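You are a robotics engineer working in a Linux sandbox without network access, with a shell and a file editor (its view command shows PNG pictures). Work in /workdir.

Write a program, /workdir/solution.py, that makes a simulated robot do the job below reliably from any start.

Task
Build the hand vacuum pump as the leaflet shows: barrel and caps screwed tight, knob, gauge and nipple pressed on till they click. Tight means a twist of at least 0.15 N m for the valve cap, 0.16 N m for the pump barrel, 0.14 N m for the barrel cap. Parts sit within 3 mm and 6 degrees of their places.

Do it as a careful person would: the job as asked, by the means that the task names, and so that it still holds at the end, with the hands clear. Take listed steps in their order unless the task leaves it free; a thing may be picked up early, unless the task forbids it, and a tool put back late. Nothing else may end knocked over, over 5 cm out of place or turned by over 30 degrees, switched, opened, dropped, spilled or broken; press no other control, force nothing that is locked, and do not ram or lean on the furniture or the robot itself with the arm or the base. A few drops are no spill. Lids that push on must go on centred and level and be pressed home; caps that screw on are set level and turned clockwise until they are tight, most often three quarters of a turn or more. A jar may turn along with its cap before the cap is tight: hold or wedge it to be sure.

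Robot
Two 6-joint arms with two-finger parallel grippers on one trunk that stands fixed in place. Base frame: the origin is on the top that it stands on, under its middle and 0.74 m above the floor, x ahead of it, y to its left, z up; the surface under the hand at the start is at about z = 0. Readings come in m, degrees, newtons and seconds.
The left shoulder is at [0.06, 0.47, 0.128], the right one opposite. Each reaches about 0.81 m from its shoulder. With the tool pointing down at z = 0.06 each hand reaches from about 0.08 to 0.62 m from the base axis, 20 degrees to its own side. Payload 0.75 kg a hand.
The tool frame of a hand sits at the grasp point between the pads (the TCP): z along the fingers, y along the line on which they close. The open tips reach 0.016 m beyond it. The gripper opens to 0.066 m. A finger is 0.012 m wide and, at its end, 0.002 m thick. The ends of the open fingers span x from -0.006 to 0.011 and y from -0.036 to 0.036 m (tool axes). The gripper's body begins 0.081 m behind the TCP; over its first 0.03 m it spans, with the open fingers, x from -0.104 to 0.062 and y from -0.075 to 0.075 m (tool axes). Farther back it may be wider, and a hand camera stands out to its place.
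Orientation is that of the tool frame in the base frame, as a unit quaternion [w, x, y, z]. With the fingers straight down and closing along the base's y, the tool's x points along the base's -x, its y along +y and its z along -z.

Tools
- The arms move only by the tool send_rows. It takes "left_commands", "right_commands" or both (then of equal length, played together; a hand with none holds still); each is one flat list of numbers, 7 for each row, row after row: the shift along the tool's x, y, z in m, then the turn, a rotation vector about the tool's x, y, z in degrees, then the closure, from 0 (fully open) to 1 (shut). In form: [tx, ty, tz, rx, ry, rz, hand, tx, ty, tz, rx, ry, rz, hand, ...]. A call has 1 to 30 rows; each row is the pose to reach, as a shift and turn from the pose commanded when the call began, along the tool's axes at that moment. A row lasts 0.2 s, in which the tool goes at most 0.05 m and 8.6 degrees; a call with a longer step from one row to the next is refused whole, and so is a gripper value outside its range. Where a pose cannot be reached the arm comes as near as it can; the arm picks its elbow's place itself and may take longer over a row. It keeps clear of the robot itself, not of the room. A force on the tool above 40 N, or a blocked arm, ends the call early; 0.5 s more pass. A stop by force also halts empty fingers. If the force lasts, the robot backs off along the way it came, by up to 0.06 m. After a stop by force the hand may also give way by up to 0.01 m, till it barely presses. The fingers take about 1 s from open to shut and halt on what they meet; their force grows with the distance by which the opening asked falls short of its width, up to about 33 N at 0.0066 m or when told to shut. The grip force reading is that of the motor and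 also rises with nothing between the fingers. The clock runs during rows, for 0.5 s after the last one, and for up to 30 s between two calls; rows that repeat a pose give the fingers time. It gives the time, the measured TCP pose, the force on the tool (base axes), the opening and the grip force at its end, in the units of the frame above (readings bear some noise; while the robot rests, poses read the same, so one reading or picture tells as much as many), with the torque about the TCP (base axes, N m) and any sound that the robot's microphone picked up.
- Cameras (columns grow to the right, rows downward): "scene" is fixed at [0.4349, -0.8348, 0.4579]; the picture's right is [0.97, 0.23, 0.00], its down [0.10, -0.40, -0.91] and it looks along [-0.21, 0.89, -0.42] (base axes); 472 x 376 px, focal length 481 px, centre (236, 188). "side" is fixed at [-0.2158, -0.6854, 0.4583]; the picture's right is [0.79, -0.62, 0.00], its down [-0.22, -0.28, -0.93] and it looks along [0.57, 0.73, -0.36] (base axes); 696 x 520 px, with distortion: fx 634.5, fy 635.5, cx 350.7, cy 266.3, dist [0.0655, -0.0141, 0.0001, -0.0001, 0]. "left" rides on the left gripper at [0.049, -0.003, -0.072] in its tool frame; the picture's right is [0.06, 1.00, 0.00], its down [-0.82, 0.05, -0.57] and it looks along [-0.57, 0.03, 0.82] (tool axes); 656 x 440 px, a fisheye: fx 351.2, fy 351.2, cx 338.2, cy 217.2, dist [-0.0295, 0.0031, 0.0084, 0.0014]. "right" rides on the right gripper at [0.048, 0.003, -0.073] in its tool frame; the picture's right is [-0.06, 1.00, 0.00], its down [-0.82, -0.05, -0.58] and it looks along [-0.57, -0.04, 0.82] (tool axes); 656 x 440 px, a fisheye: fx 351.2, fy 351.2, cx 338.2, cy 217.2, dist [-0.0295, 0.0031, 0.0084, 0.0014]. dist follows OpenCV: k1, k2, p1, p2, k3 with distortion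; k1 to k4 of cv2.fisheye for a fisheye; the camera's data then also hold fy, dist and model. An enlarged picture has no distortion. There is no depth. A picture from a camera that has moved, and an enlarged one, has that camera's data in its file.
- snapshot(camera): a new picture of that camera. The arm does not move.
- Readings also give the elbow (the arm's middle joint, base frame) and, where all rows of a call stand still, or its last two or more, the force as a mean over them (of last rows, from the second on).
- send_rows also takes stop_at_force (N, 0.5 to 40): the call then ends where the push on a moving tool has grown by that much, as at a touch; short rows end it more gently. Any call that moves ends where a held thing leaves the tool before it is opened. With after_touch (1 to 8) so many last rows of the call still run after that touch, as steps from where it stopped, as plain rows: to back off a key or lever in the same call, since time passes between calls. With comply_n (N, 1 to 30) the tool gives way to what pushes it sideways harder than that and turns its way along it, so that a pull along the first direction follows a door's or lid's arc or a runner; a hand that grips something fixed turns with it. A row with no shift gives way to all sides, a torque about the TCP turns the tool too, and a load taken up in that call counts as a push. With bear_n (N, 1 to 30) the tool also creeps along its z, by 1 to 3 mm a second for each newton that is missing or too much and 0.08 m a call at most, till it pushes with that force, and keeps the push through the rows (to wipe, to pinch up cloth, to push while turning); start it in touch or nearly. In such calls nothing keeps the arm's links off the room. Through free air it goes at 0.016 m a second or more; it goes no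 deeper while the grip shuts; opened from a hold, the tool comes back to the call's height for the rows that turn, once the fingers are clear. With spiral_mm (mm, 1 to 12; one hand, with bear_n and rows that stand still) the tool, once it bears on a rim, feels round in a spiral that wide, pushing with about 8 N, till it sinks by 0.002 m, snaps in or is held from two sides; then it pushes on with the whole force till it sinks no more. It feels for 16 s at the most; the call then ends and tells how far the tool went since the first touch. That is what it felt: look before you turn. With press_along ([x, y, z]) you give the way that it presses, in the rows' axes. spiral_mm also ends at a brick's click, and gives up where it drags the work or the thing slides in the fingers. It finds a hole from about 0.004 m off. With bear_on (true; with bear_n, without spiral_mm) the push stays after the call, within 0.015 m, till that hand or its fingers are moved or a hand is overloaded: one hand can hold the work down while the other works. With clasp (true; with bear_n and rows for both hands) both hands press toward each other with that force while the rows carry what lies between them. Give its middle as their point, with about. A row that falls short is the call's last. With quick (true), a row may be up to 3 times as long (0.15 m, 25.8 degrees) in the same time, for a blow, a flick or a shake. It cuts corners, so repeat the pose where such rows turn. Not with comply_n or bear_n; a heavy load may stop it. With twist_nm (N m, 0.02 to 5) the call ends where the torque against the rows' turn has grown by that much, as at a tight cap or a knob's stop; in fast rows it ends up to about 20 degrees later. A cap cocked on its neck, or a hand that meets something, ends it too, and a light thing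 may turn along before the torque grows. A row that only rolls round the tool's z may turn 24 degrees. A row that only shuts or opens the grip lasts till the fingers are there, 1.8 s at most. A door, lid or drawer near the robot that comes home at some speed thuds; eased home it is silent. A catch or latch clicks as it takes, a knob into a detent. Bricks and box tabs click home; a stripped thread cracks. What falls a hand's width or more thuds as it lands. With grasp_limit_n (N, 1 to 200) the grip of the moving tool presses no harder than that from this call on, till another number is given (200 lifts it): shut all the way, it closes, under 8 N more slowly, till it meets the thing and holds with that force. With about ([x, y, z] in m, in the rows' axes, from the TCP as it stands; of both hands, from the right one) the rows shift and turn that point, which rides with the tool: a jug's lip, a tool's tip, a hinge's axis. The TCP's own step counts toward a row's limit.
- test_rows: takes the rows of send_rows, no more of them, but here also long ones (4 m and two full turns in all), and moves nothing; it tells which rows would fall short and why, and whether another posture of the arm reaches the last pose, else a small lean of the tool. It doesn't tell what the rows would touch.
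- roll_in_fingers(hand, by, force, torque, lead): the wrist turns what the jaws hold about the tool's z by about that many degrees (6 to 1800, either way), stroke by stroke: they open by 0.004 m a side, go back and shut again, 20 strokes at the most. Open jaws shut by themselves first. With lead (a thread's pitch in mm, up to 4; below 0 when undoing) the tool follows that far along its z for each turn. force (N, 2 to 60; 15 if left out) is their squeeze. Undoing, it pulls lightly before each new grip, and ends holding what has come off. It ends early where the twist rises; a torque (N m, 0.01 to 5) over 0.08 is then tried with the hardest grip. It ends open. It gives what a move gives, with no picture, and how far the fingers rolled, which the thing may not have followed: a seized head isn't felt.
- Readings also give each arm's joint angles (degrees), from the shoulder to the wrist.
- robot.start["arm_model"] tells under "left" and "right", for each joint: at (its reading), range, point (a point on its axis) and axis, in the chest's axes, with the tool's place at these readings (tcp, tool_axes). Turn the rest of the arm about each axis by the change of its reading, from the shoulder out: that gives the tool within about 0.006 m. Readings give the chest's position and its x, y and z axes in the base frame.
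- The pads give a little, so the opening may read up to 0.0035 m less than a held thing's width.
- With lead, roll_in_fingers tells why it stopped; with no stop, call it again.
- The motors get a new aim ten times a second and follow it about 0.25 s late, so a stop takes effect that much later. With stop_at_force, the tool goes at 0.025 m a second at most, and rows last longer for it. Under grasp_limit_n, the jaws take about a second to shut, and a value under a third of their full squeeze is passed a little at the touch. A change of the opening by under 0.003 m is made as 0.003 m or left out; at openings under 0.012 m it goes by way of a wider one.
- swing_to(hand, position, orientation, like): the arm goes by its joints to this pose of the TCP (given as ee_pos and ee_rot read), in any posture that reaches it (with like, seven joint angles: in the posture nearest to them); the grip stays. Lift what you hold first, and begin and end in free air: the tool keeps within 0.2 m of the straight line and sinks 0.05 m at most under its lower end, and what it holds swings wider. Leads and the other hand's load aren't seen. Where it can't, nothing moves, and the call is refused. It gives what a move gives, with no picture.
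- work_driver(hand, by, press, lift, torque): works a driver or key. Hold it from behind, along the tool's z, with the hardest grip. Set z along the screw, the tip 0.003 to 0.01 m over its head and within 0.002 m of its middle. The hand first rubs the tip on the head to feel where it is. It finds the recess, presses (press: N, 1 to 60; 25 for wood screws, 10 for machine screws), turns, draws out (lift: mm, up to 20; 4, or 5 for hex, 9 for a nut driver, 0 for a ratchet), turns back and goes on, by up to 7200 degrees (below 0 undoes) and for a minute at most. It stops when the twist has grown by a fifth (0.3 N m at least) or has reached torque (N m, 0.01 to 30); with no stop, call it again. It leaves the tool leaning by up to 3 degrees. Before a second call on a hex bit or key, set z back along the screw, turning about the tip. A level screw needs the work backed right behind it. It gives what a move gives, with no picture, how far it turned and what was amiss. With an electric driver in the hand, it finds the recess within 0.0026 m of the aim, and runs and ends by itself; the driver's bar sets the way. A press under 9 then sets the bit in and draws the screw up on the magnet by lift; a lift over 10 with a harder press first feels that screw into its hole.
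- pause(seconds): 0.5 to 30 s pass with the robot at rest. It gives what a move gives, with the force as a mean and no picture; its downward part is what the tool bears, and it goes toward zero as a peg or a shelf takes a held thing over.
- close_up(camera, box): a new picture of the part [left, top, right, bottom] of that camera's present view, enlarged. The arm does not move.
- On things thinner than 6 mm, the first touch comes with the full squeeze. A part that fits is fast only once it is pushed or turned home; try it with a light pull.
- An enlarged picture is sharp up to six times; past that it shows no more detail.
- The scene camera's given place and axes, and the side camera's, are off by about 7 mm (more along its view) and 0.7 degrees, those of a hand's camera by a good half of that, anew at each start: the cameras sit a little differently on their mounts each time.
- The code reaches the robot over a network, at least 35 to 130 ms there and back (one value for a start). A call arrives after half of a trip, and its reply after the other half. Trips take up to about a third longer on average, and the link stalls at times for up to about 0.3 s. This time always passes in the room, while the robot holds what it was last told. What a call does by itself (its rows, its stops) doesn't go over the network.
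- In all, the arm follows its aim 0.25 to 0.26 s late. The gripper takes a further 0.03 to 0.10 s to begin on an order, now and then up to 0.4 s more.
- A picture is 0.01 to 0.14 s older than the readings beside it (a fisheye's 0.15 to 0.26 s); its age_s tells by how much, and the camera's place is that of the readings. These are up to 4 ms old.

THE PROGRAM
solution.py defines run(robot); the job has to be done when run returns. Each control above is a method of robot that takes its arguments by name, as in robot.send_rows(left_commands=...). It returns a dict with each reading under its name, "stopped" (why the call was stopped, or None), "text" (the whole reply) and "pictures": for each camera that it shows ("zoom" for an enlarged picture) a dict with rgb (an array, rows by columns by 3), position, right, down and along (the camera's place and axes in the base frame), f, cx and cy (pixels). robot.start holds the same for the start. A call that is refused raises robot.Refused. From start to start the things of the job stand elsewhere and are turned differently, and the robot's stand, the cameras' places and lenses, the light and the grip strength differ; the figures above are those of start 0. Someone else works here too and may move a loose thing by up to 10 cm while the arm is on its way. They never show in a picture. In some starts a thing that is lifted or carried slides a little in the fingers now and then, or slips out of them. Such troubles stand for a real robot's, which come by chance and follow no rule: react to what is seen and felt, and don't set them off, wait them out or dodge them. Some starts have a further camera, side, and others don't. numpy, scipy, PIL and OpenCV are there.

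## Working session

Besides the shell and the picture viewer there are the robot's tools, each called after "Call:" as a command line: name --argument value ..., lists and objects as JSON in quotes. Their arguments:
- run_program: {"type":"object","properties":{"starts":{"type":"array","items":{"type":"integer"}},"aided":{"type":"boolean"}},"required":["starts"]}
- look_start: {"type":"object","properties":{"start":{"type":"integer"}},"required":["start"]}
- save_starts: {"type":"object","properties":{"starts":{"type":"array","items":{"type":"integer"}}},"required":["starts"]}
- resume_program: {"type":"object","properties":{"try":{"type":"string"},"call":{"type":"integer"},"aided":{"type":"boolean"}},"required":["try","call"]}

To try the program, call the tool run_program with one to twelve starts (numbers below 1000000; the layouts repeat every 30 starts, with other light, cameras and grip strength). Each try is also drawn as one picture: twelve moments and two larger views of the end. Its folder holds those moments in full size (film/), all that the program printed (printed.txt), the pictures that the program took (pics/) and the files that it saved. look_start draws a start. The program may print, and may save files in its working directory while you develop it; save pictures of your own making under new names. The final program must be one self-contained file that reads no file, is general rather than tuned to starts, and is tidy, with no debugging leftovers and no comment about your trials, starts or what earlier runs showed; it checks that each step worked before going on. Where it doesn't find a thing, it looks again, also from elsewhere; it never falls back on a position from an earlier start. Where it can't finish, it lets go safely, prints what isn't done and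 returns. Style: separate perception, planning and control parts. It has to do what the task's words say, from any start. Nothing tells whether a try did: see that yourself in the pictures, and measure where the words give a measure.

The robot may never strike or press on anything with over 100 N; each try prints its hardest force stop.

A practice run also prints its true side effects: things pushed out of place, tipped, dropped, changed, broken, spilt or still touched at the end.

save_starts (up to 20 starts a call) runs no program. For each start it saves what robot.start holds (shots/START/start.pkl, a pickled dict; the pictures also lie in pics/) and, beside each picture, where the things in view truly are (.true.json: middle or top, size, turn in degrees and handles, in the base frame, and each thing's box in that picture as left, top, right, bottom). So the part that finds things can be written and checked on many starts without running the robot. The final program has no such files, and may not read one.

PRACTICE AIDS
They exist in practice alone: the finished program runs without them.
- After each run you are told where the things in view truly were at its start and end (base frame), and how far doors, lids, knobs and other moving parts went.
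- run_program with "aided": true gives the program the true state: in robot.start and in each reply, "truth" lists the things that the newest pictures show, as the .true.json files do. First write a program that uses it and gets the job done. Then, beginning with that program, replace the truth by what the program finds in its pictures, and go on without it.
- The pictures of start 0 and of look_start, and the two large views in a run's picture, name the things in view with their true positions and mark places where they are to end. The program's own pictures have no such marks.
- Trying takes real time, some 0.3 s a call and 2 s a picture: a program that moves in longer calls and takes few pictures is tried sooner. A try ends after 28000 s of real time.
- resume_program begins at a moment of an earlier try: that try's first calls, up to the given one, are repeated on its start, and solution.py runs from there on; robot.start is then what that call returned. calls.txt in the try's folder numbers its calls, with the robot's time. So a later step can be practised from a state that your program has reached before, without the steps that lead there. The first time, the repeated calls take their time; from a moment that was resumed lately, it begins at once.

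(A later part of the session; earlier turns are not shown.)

```bash
cd /workdir; cat src/g_job.py; cat dev/harness.py dev/load.py dev/sum.sh dev/ed.py
```

```text
# ======================================================================================
# Looking about
# ======================================================================================

GOOD_MATCH = 0.55


class Watch:
    """Takes the hands' cameras to where they see well, and keeps the scene up to date."""

    def __init__(self, arms, scene, start):
        self.arms, self.scene, self.calibration = arms, scene, scene.calibration
        self.lenses = {arm.side: arm.view(start["pictures"][arm.side]) for arm in arms}

    def sweep(self, arm):
        """Views of the arm's half of the table."""
        outward = arm.chain.outward
        for y in (0.04, 0.15, 0.26, 0.37, 0.48):
            self.arms.move(arm, pose((0.28, y * outward, 0.23), hand_axes(-outward * np.pi / 2, -8 * DEG)))
            yield arm.look()

    def examine(self, view, shape, guess, shifts, blockers=()):
        """Fits a round body near a guessed pose (give or take the shifts, in mm), in the view and then in an
        enlarged picture.  It is tilted only if that matches clearly better.  Gives the body and its match."""
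        model, priors = Body(shape, pose()), [spread_of(shifts, (tilt, tilt, 0.01)) for tilt in (0.25, 6)]
        roughs = [fit_outline(view, model, guess, prior, (5, 3.5, 2.2, 1.5), blockers) for prior in priors]
        if not roughs[0].length:
            return Body(shape, guess), 0.0
        close = self.arms[view.side].look_closely(view, np.vstack([Body(shape, rough.pose).hull() for rough in roughs]))
        bodies = [Body(shape, fit_outline(close, model, guess, prior, (2, 1.2, 0.7, 0.5), blockers, rough.pose).pose)
                  for prior, rough in zip(priors, roughs)]
        matches = [resemblance(close, body, blockers) for body in bodies]
        best = int(matches[1] > matches[0] + 0.08)
        trace('examine', view=close, pose=bodies[best].pose, guess=guess, shifts=shifts, radius=shape.radius, height=shape.height, match=matches)  #DEV
        return bodies[best], matches[best]

    def see_foot(self, view, blockers=(), search=True):
        """Updates the calibration from the foot in this view, wherever it stands; tells if it was seen."""
        foot, prior = self.scene.foot, 4 * self.calibration.doubt(view) + spread_of(2, 0.3)
        fits = []
        if self.calibration.knows_foot:
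            fits.append(fit_outline(view, foot, self.calibration.foot, prior, (8, 4, 2, 1, 0.5), blockers))
        if search and not any(fit.support > 0.4 for fit in fits):
            note('foot lost', [(round(f.support, 2), f.length) for f in fits])  #DEV
            fits += [fit_outline(view, foot, guess, prior + spread_of((20, 20, 0), (0, 0, 10)),
                                 (20, 12, 8, 4, 2, 1, 0.5), blockers) for guess in search_foot(view)]
        fits = [fit for fit in fits if fit.support > 0.4 and fit.length > 150]
        if fits:
            self.calibration.update(view, max(fits, key=lambda fit: fit.support))
        else: note('FOOT NOT SEEN')  #DEV
        return bool(fits)

    def find_foot(self):
        if not any(self.see_foot(view) for side in ("right", "left") for view in self.sweep(self.arms[side])):
            raise Trouble("the pump's foot wasn't found")

    def calibrate(self, arm):
        """Looks at the foot with the wrist in several postures."""
        for turn, pitch in ((-135, 0), (-70, -12), (0, 25), (0, -15), (70, 12), (135, 0)):
            tool = plan_lookout(arm.chain, self.lenses[arm.side], apply(self.calibration.foot, Foot.SPREAD),
                                [turn * DEG], pitch * DEG, (0.15, 0.2, 0.25), self.scene.surroundings())
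            if tool is not None:
                self.arms.move(arm, tool)
                self.see_foot(arm.look())
            else: note('no lookout', turn, pitch)  #DEV
        c = self.calibration; note('state', arm.side, c.offsets(arm.side) / DEG, c.state[c.MOUNT[arm.side]][:3] / MM, c.state[c.MOUNT[arm.side]][3:] / DEG, 'foot', c.state[24:26] / MM, c.state[26] / DEG)  #DEV

    def see_site(self, view, blockers=()):
        """Takes the foot's place from this view above all, for work at one of its sites."""
        self.calibration.loosen_foot(MM, 0.3 * DEG)
        return self.see_foot(view, blockers)

    def spot_parts(self, view):
        """Seeks the missing parts in a view, and looks closely at each likely place."""
        ground = Ground(view, 3 * MM, MM)
        candidates = [(score, part, place) for part in self.scene.missing()
                      for score, place in search_body(ground, part.shape, [pose()])[:8] if score > 0.38]
        for score, part, place in sorted(candidates, key=lambda candidate: -candidate[0]):
            if part in self.scene.missing() and not self.scene.is_taken(Body(part.shape, place)):
                body, match = self.examine(view, part.shape, place, (6, 6, 2.5), self.scene.bodies())
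                note('candidate', part.name, 'score %.2f match %.2f' % (score, match), body.pose[:3, 3] / MM, nearest_truth(body))  #DEV
                if match > GOOD_MATCH + 0.1:
                    self.scene.add(part, place)

    def search(self, arm):
        for view in self.sweep(arm) if self.scene.missing() else ():
            self.spot_parts(view)
            if not self.scene.missing():
                break

    def survey(self):
        self.find_foot()
        for side in ("right", "left"):
            self.calibrate(self.arms[side])
            self.search(self.arms[side])
        self.scene.front = max([item.pose[0, 3] + 0.03 for item in self.scene.items], default=self.scene.front)

    def locate(self, part):
        for side in SIDES * 2:
            if not self.scene.found(part):
                self.search(self.arms[side])
        if not self.scene.found(part):
            raise Trouble(f"the {part.name} wasn't found")
        return min(self.scene.found(part), key=lambda item: norm(item.middle - self.calibration.foot[:3, 3]))

    def confirm(self, arm, item):
        """Measures anew where an item stands."""
        view = arm.look()
        _, place = Ground(view, item.pose[2, 3], MM).best_near(item.shape, item.pose)
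        body, match = self.examine(view, item.shape, place, (6, 6, 2.5), self.scene.bodies(item))
        note('confirm', item.part.name, 'match %.2f' % match, (body.pose - item.pose)[:3, 3] / MM, body.pose[:3, 3] / MM, 'tilt %.1f' % (tilt_of(body.pose) / DEG))  #DEV
        if match < GOOD_MATCH:
            item.lost = True
            self.spot_parts(view)
            raise Trouble(f"the {item.part.name} wasn't where it had been")
        item.pose = pose(body.pose[:3, 3])

    def take_bearings(self, arm):
        """Measures where the foot stands and how the load sits in the fingers."""
        view, load = arm.look(), arm.load
        if not arm.holds(load.part):
            arm.load = None
            self.scene.wanted.append(load.part)
            raise Trouble(f"the {load.part.name} slipped out of the fingers")
        self.see_site(view, [Body(load.shape, view.tool @ load.pose)])
        body, match = self.examine(view, load.shape, view.tool @ load.pose, (2.5, 1, 2.5))
        change = motion_vector(inv(view.tool @ load.pose) @ body.pose); note('in hand', load.part.name, 'match %.2f' % match, change[:3] / MM, change[3:5] / DEG)  #DEV
        if match > GOOD_MATCH:
            load.pose = inv(view.tool) @ body.pose

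    def inspect(self, arm, step, height):
        """Measures how far a part sits over a height at its site."""
        view = arm.look()
        self.see_foot(view, [Body(step.part.shape, self.scene.site(step, height))], search=False)
        wanted = self.scene.site(step, height)
        blockers = [body for body in self.scene.bodies() if body.shape is not step.part.shape
                    and (step.fastening in ("set", "push") or norm((body.pose - wanted)[:2, 3]) > MM)]
        body, match = self.examine(view, step.part.shape, wanted, (1.5, 1.5, 3), blockers)
        note('CHECK', step.part.name, 'match %.2f' % match, (body.pose - wanted)[:3, 3] / MM, 'tilt %.1f' % (tilt_of(body.pose) / DEG), nearest_truth(body))  #DEV
        return (body.pose - wanted)[2, 3]


# ======================================================================================
# The job
# ======================================================================================

LEAD = 2 * MM / (360 * DEG)     # of the threads
TIGHT = 0.26                    # N m beyond the twist with which a thread runs
PECKS = np.vstack([np.zeros((2, 3)), heading(np.array([0, 180, 60, 240, 120, 300]) * DEG) * 1.5 * MM,
                   heading(np.arange(8) * 135 * DEG) * 2.8 * MM])


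class Builder:
    def __init__(self, robot):
        self.chains = {side: Chain(robot.start, side) for side in SIDES}
        self.scene = Scene(Calibration(self.chains))
        self.arms = Arms(robot, self.scene)
        self.watch = Watch(self.arms, self.scene, robot.start)

    def pick(self, arm, item, pitch, azimuth):
        part = item.part

        def grip():
            return grip_poses(part, item.pose[:3, 3], azimuth, pitch)[0]

        arm.set_opening(part.opening)
        self.arms.move(arm, backed(grip(), way_out(part, pitch) + 30 * MM))
        self.watch.confirm(arm, item)
        arm.glide(backed(grip(), way_out(part, pitch) + 10 * MM))
        self.watch.confirm(arm, item)
        arm.approach(grip())
        if not arm.grip(part):
            item.lost = True
            arm.let_go(part)
            raise Trouble(f"the {part.name} wasn't gripped")
        note('gripped', part.name, '%.1f' % (arm.opening / MM))  #DEV
        self.scene.take(item)
        held = inv(arm.tool) @ pose(item.pose[:3, 3], rotation(UP * azimuth))
        arm.load = Item(part.shape, pose(held[:3, 3] * [1, 0, 1], hand_axes(0, pitch_of(arm.tool)).T), part)
        arm.glide(raised(arm.tool, 28 * MM))

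    def set_down(self, arm, stand, azimuth):
        part, bottom = arm.load.part, pose(stand, rotation(UP * azimuth))
        self.arms.move(arm, backed(raised(bottom, 8 * MM) @ inv(arm.load.pose), 30 * MM))
        self.watch.take_bearings(arm)
        arm.lower(bottom, np.array([12, 5, 0, -4, -8]) * MM)
        self.scene.wanted.append(part)
        self.scene.add(part, pose((arm.tool @ arm.load.pose)[:3, 3]))
        arm.let_go(part)

    def insert(self, arm, step, azimuth):
        """Brings the load to its site and lowers it till it rests there.  Caught on a rim, it tries again beside."""
        def aim(height, offset=(0, 0, 0)):
            return pose(offset) @ self.scene.site(step, height, azimuth) @ inv(arm.load.pose)

        def height_now():
            return (arm.tool @ arm.load.pose)[2, 3]

        stations = sorted({*np.arange(step.rest - 2 * MM, step.rim, 7 * MM), step.clear + 2 * MM, step.clear + 5 * MM,
                           *np.arange(step.rim + 2 * MM, step.clear, 7 * MM)}, reverse=True)
        self.arms.move(arm, backed(aim(step.clear + 8 * MM), 30 * MM))
        self.watch.take_bearings(arm)
        arm.glide(aim(step.clear + 10 * MM))
        for attempt, offset in enumerate(PECKS):
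            self.watch.take_bearings(arm)
            arm.lower(pose(offset) @ self.scene.site(step, 0, azimuth), [at for at in stations if at < height_now() - MM])
            note('lowered', step.part.name, '%.1f' % (height_now() / MM), 'rest', step.rest / MM)  #DEV
            for force in range(4, 29 if step.fastening == "push" else 9, 4):
                if force > 4 + 2 * attempt and height_now() > step.rim - 2 * MM:
                    break
                arm.press(aim(0, offset), force, aim(step.rest + MM)[2, 3])
                if height_now() < min(step.rest + 3 * MM, (step.rest + step.rim) / 2):
                    note('seated', step.part.name, '%.1f' % (height_now() / MM), 'rest', step.rest / MM, 'attempt', attempt, 'force', force)  #DEV
                    return
            note('CAUGHT', step.part.name, '%.1f' % (height_now() / MM), 'rim', step.rim / MM, 'attempt', attempt, 'force', force)  #DEV
            arm.glide(aim(height_now() + 12 * MM), free=6 * MM)
        raise Trouble(f"the {step.part.name} didn't go into its place")

    def place(self, step):
        """Sets a part at its site; gives the arm that did it."""
        while True:
            item = self.watch.locate(step.part)
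            transfer = plan_transfer(self.watch.lenses, step, item, self.scene)
            note('PLAN', step.part.name, transfer.side, 'cost %.1f pitch %.0f take %.0f give %.0f' % (transfer.cost, transfer.pitch / DEG, transfer.take / DEG, transfer.give / DEG), transfer.stand)  #DEV
            arm = self.arms[transfer.side]
            self.pick(arm, item, transfer.pitch, transfer.take)
            if transfer.stand is None:
                break
            self.set_down(arm, transfer.stand, transfer.give)
        arm.heard_snap = False
        self.insert(arm, step, transfer.give)
        if step.fastening == "click":
            arm.press_till_snap(arm.tool, range(8, 25, 4), arm.tool[2, 3] - 6 * MM)
            note('CLICK', step.part.name, arm.heard_snap)  #DEV
        arm.let_go(step.part)
        self.watch.inspect(arm, step, step.home if arm.heard_snap else step.rest)
        return arm

    def press_home(self, step):
        """Presses a part down with the shut fingertips."""
        side, pitch, azimuth = plan_pressing(self.watch.lenses, step, self.scene)
        note('PRESS', step.part.name, side, pitch / DEG, azimuth / DEG)  #DEV
        arm = self.arms[side]

        def touch():
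            return grip_poses(step.part.top, self.scene.site(step, step.rest)[:3, 3], azimuth, pitch)[0]

        arm.heard_snap = False
        arm.set_opening(step.part.top.opening)
        self.arms.move(arm, backed(touch(), 30 * MM))
        self.watch.see_site(arm.look())
        arm.set_opening(0)
        arm.approach(backed(touch(), 8 * MM))
        arm.glide(raised(touch(), 3 * MM), free=0)
        arm.press_till_snap(touch(), (4, 10, 17, 24) + (30,) * (step.fastening == "click"), touch()[2, 3] - 10 * MM)
        arm.glide(raised(arm.tool, 3 * MM), free=0)
        arm.glide(backed(arm.tool, 30 * MM))
        arm.set_opening(step.part.opening)
        self.watch.inspect(arm, step, step.home)

    def screw(self, step):
        plan = plan_screwing(step, self.scene)
        note('SCREW', plan.side, 'cost %.1f' % plan.cost, np.array([plan.pitch, plan.first, plan.last, plan.entry]) / DEG)  #DEV
        arm, part, turned = self.arms[plan.side], step.part, 0.0

        def grips(first, last, spacing, lead=0.0):
            azimuths = np.linspace(first, last, int(abs(last - first) / spacing) + 2)[1:]
            heights = np.maximum(step.home, step.rest - LEAD * turned - lead * (first - azimuths))
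            return list(grip_poses(part, self.scene.site(step, 0)[:3, 3] + heights[:, None] * UP, azimuths, plan.pitch))

        def azimuth_now():
            middle = (plan.first + plan.last) / 2
            return middle + wrapped(azimuth_of(arm.tool) - middle)

        arm.set_opening(part.opening)
        self.arms.move(arm, backed(grips(plan.entry, plan.entry, 1)[0], way_out(part, plan.pitch) + 25 * MM))
        self.watch.see_site(arm.look())
        arm.approach(grips(plan.entry, plan.entry, 1)[0])
        swing, stroke = (20 * DEG, 10 * DEG) if plan.pitch == 0 else (8 * DEG, 8 * DEG)
        tight, running = False, [0.14]
        while not tight and turned < 6.5 * 360 * DEG:
            arm.follow(grips(azimuth_now(), plan.first, swing))
            if not arm.grip(part):
                break
            while not tight and azimuth_now() > plan.last + 8 * DEG:
                start = azimuth_now()
                stop = arm.follow(grips(start, plan.last, stroke, LEAD), free=0, twist_nm=0.12)
                turned += start - azimuth_now()
                note('  stroke', '%.0f' % (turned / DEG), 'twist %.2f' % arm.twist, 'w %.1f' % (arm.opening / MM), (arm.tool - grips(azimuth_now(), azimuth_now(), 1)[0])[:3, 3] / MM, stop)  #DEV
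                if not stop:
                    running.append(arm.twist)
                    break
                for tool in grips(azimuth_now(), max(plan.last - 4 * DEG, azimuth_now() - 30 * DEG), 3 * DEG):
                    arm.follow([tool], free=0)
                    note('    tighten %.0f %.2f' % (azimuth_now() / DEG, arm.twist))  #DEV
                    tight = arm.twist > np.median(running) + TIGHT
                    if tight:
                        note('TIGHT', part.name, 'turned %.0f twist %.2f running %.2f' % (turned / DEG, arm.twist, np.median(running)))  #DEV
                        break
            arm.set_opening(part.opening)
        arm.follow(grips(azimuth_now(), plan.entry, swing))
        arm.let_go(part)
        self.watch.inspect(arm, step, step.home)
        if not tight:
            raise Trouble(f"the {part.name} didn't get tight")

    def persist(self, action, *arguments, attempts=4):
        for attempt in range(attempts):
            try:
                return action(*arguments)
            except Trouble as trouble:
                note('TROUBLE', trouble)  #DEV
                if attempt == attempts - 1 or any(arm.load for arm in self.arms):
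                    raise

    def build(self, step):
        arm = self.persist(self.place, step)
        foot, body = self.scene.foot, Body(step.part.shape, pose(step.site + UP * step.rest))
        foot.loose_bodies.append(body)
        if step.fastening == "screw":
            self.persist(self.screw, step, attempts=3)
        elif step.rest > step.home and not arm.heard_snap:
            self.persist(self.press_home, step, attempts=3)
        body.pose[2, 3] = step.home
        if step.fastening != "set":
            foot.loose_bodies.remove(body)
            foot.bodies.append(body)


def run(robot):
    builder = Builder(robot)
    builder.watch.survey()
    for step in STEPS:
        builder.build(step)
    for arm in builder.arms:
        builder.arms.park(arm)


# ---------------- development harness (not part of the final program) ----------------
import pickle as _pickle, time as _time, traceback as _traceback
np.set_printoptions(precision=2, suppress=True, linewidth=220, floatmode='fixed', sign=' ')
_LOG, _TRACE, _FILE = [], [], []
def note(*a):
    if not _FILE: _FILE.append(open('notes.txt', 'w'))
    print(f'[{len(_LOG) - 1}]', *a, file=_FILE[0], flush=True)
def trace(kind, **k):
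    if 'view' in k:
        v = k.pop('view'); k['view'] = {n: x for n, x in vars(v).items() if n != 'rgb'}
    _TRACE.append((kind, len(_LOG) - 1, k))
_view_init = View.__init__
def _view_init2(self, picture, *a):
    _view_init(self, picture, *a); self.call = picture.get('call', 0)
View.__init__ = _view_init2
class _Log:
    def __init__(s, robot):
        s.r = robot; s.start = robot.start; s.Refused = robot.Refused; _LOG.append(('start', {}, s.strip(robot.start)))
    def strip(s, r):
        o = {k: v for k, v in r.items() if k != 'pictures'}
        o['pictures'] = {c: {k: v for k, v in p.items() if k != 'rgb'} for c, p in r.get('pictures', {}).items()}
        return o
    def __getattr__(s, n):
        f = getattr(s.r, n)
        def g(**k):
            t = _time.time(); r = f(**k); o = s.strip(r); o['real'] = _time.time() - t; _LOG.append((n, k, o))
            for p in r.get('pictures', {}).values(): p['call'] = len(_LOG) - 1
            extra = [l for l in r['text'].split('\n') if l and not l.startswith(('time_s', 'left_', 'right_', 'chest', 'left j', 'right j'))]
            if extra and n not in ('snapshot', 'close_up'): note(n, '>>', ' | '.join(extra))
            return r
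        return g
def truth(name):
    for n, k, r in _LOG[::-1]:
        if 'truth' in r and r['pictures']:
            return [(t['centre'], t.get('yaw'), t.get('tilt'), t['foot_top_z']) for t in r['truth'] if t['name'] == name]
_run = run
def run(robot):
    t = _time.time()
    try: _run(_Log(robot))
    except Exception: note(_traceback.format_exc()); print('CRASH')
    finally:
        note('END real %.0f s, cpu %.0f s, sim %s' % (_time.time() - t, _time.process_time(), [r['time_s'] for n, k, r in _LOG if 'time_s' in r][-1]))
        _pickle.dump((_LOG, _TRACE), open('log.pkl', 'wb'))
def nearest_truth(body):
    for n, k, r in _LOG[::-1]:
        if r.get('truth') and r['pictures']:
            t = min([t for t in r['truth'] if 'foot_top_z' in t] or [dict(name='-', centre=[9,9,9], foot_top_z=[0])], key=lambda t: norm(np.array(t['centre']) - body.middle))
            return 'TRUE %s %s z %.0f tilt %s' % (t['name'], ((body.middle - t['centre']) / MM).round(), t['foot_top_z'][0] / MM, t.get('tilt'))
    return ''
import glob,sys,re,pickle,os
def source(files=None,dev=True):
    out=[]
    for f in sorted(glob.glob('/workdir/src/*.py')):
        if files and os.path.basename(f)[0] not in files: continue
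        out.append(open(f).read().rstrip('\n')+'\n')
    return '\n\n'.join(out)
def load(g,files=None):
    g['note']=g.get('note',lambda *a,**k:None); g['trace']=g.get('trace',lambda *a,**k:None)
    for f in sorted(glob.glob('/workdir/src/*.py')):
        if files and os.path.basename(f)[0] not in files: continue
        exec(compile(open(f).read(),f,'exec'),g)
    g['np'].set_printoptions(precision=2,suppress=True,linewidth=200,floatmode='fixed',sign=' ')
# usage: sum.sh run start [from to] [extra pattern]
f=$(ls -d /workdir/runs/*$1_start$2)/notes.txt
awk -v a=${3:-0} -v b=${4:-99999} '{n=substr($1,2)+0; if (n>=a && n<=b) print}' $f | grep -E "PLAN|PRESS|CAUGHT|TIGHT|CLICK|CHECK|TROUBLE|seated|SCREW|NOT SEEN|surprise ([2-9][0-9]|[0-9]{3})|Error|Trouble|END|UNDONE${5:+|$5}" | sed -E 's/ +/ /g; s/\[ /[/g' | cut -c1-${W:-135}
def sub(f,a,b):
    s=open('/workdir/src/'+f).read(); assert s.count(a)==1,(f,s.count(a),a); open('/workdir/src/'+f,'w').write(s.replace(a,b))
def cut(f,a,b,new):
    """replace from the start of a up to (not including) b; b None = end"""
    s=open('/workdir/src/'+f).read(); assert s.count(a)==1,(f,s.count(a),a); i=s.index(a); j=len(s) if b is None else s.index(b,i+1)
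    open('/workdir/src/'+f,'w').write(s[:i]+new+s[j:])
```

```bash
cd /workdir; sed -n '/^def search_body/,/^def search_foot/p;/^class Scene/,$p' dev/v029/d_perception.py; ls runs | tail -20; cat runs/*029_start*/notes.txt | grep -oE "heard[^|]*" | sort | uniq -c; cat runs/*029_start*/notes.txt | grep "in hand" | awk '{n=$4" "$5; for(i=1;i<=NF;i++) if($i=="match") {m=$(i+1)}; sub(/ match/,"",n); c[n]++; s[n]+=m; if(!(n in lo)||m<lo[n]) lo[n]=m; if (m<0.75) b[n]++} END {for (n in c) print n, c[n], s[n]/c[n], lo[n], b[n]}'; cat runs/*029_start*/notes.txt | grep -E "seated|CAUGHT" | awk '{print $2,$3,$4,$(NF-2),$NF}' | sed -E 's/ [0-9]+\.[0-9] / /' | sort | uniq -c
```

```text
def search_body(ground, shape, stances):
    """The best places for a round body on the ground, in any of the stances, as scores and poses."""
    every, eye = round(ground.TILE / ground.cell), ground.view.eye
    worthwhile = cv2.blur(ground.shown, (every, every))[::every, ::every] > 0.1
    found = [ground.best_near(shape, pose(middle) @ stance) for middle in ground.points[::every, ::every][worthwhile]
             if on_worktop(middle, ground.TILE / 2) and norm(middle[:2] - eye[:2]) < 1.15 * eye[2]
             for stance in stances]
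    return sorted(found, key=lambda entry: -entry[0])


def on_worktop(point, margin=0.0):
    return 0.05 - margin < point[0] < 0.56 + margin and abs(point[1]) < 0.58 + margin


def search_foot(view):
class Scene:
    """What is known to be on the table."""
    FIXTURES = [(-0.02, 0, 0.06, 1), *((0.06, y, radius, top) for y in (-0.47, 0.47)
                                       for radius, top in ((0.11, 0.03), (0.07, 0.2)))]

    def __init__(self, calibration):
        self.calibration, self.foot = calibration, Foot()
        self.items = []
        self.wanted = [step.part for step in STEPS]     # the parts that should lie about
        self.stands = []                                # level places where parts have stood
        self.front = 0.47

    def site(self, step, height, azimuth=0.0):
        """The pose of a part at a step's site."""
        return pose(apply(self.calibration.foot, step.site + UP * height), rotation(UP * azimuth))

    def bodies(self, item=None, step=None):
        """All round things, except an item and what stands at a step's site."""
        built = [Body(body.shape, self.calibration.foot @ body.pose) for body in self.foot.bodies + self.foot.loose_bodies
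                 if not step or norm(body.pose[:2, 3] - step.site[:2]) > MM]
        return [other for other in self.items if other is not item] + built * int(self.calibration.knows_foot)

    def surroundings(self, item=None, step=None):
        plate = [(*apply(self.calibration.foot, [x, y, 0])[:2], 42 * MM, PLATE[2])
                 for x in (-0.068, -0.023, 0.023, 0.068) for y in (-0.029, 0.029) if self.calibration.knows_foot]
        return Surroundings(np.array(self.FIXTURES + plate + [body.pillar for body in self.bodies(item, step)]),
                            self.front)

    def found(self, part):
        return [item for item in self.items if item.part is part and not item.lost]

    def missing(self):
        return [part for part in dict.fromkeys(self.wanted) if len(self.found(part)) < self.wanted.count(part)]

    def is_taken(self, body):
        """Whether the foot or a part that was found is where this body would be."""
        on_plate = (abs(apply(inv(self.calibration.foot), body.middle)) < PLATE + 5 * MM)[:2].all()
        return on_plate or any(norm(item.middle[:2] - body.middle[:2]) < item.shape.radius + body.shape.radius - 4 * MM
                               for item in self.items if not item.lost)

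    def take(self, item):
        self.items.remove(item)
        self.wanted.remove(item.part)
        self.stands.append(item.pose[:3, 3])

    def add(self, part, place):
        self.items = [item for item in self.items if not (item.lost and item.part is part)]
        self.items.append(Item(part.shape, place, part))
028_start63
028_start65
029_start60
029_start62
029_start66
029_start69
029_start70
029_start72
029_start77
029_start78
029_start84
029_start86
029_start88
029_start89
030_start101
030_start91
030_start93
030_start95
030_start97
030_start99
     27 heard: snap
inlet valve 37 0.905946 0.84 
vacuum gauge 37 0.888378 0.45 3
piston spring 20 0.697 0.61 16
barrel cap 18 0.815556 0.77 
pump knob 18 0.865556 0.75 
hose nipple 21 0.83619 0.70 2
piston 18 0.797778 0.70 2
pump barrel 18 0.816667 0.70 1
valve cap 40 0.84325 0.75 
outlet valve 20 0.92 0.84 
air filter 20 0.9245 0.76 
      1 CAUGHT inlet valve 0 8
      1 CAUGHT inlet valve 1 8
      1 CAUGHT inlet valve 10 8
      1 CAUGHT inlet valve 11 8
      1 CAUGHT inlet valve 12 8
      1 CAUGHT inlet valve 13 8
      1 CAUGHT inlet valve 14 8
      1 CAUGHT inlet valve 15 8
      1 CAUGHT inlet valve 2 8
      1 CAUGHT inlet valve 3 8
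      1 CAUGHT inlet valve 4 8
      1 CAUGHT inlet valve 5 8
      1 CAUGHT inlet valve 6 8
      1 CAUGHT inlet valve 7 8
      1 CAUGHT inlet valve 8 8
      1 CAUGHT inlet valve 9 8
      3 CAUGHT vacuum gauge 0 8
      3 CAUGHT vacuum gauge 1 8
      3 CAUGHT vacuum gauge 2 8
      2 CAUGHT vacuum gauge 3 8
      2 CAUGHT vacuum gauge 4 8
      1 CAUGHT vacuum gauge 5 8
      1 CAUGHT vacuum gauge 6 8
      1 CAUGHT vacuum gauge 7 8
     10 seated air filter 0 4
      9 seated barrel cap 0 4
      9 seated hose nipple 0 4
     10 seated inlet valve 0 4
     10 seated outlet valve 0 4
      2 seated piston 0 12
      2 seated piston 0 16
      1 seated piston 0 4
      4 seated piston 0 8
     10 seated piston spring 0 4
      9 seated pump barrel 0 4
      9 seated pump knob 0 4
      6 seated vacuum gauge 0 4
      1 seated vacuum gauge 3 4
      1 seated vacuum gauge 5 4
      1 seated vacuum gauge 8 4
     20 seated valve cap 0 4
```

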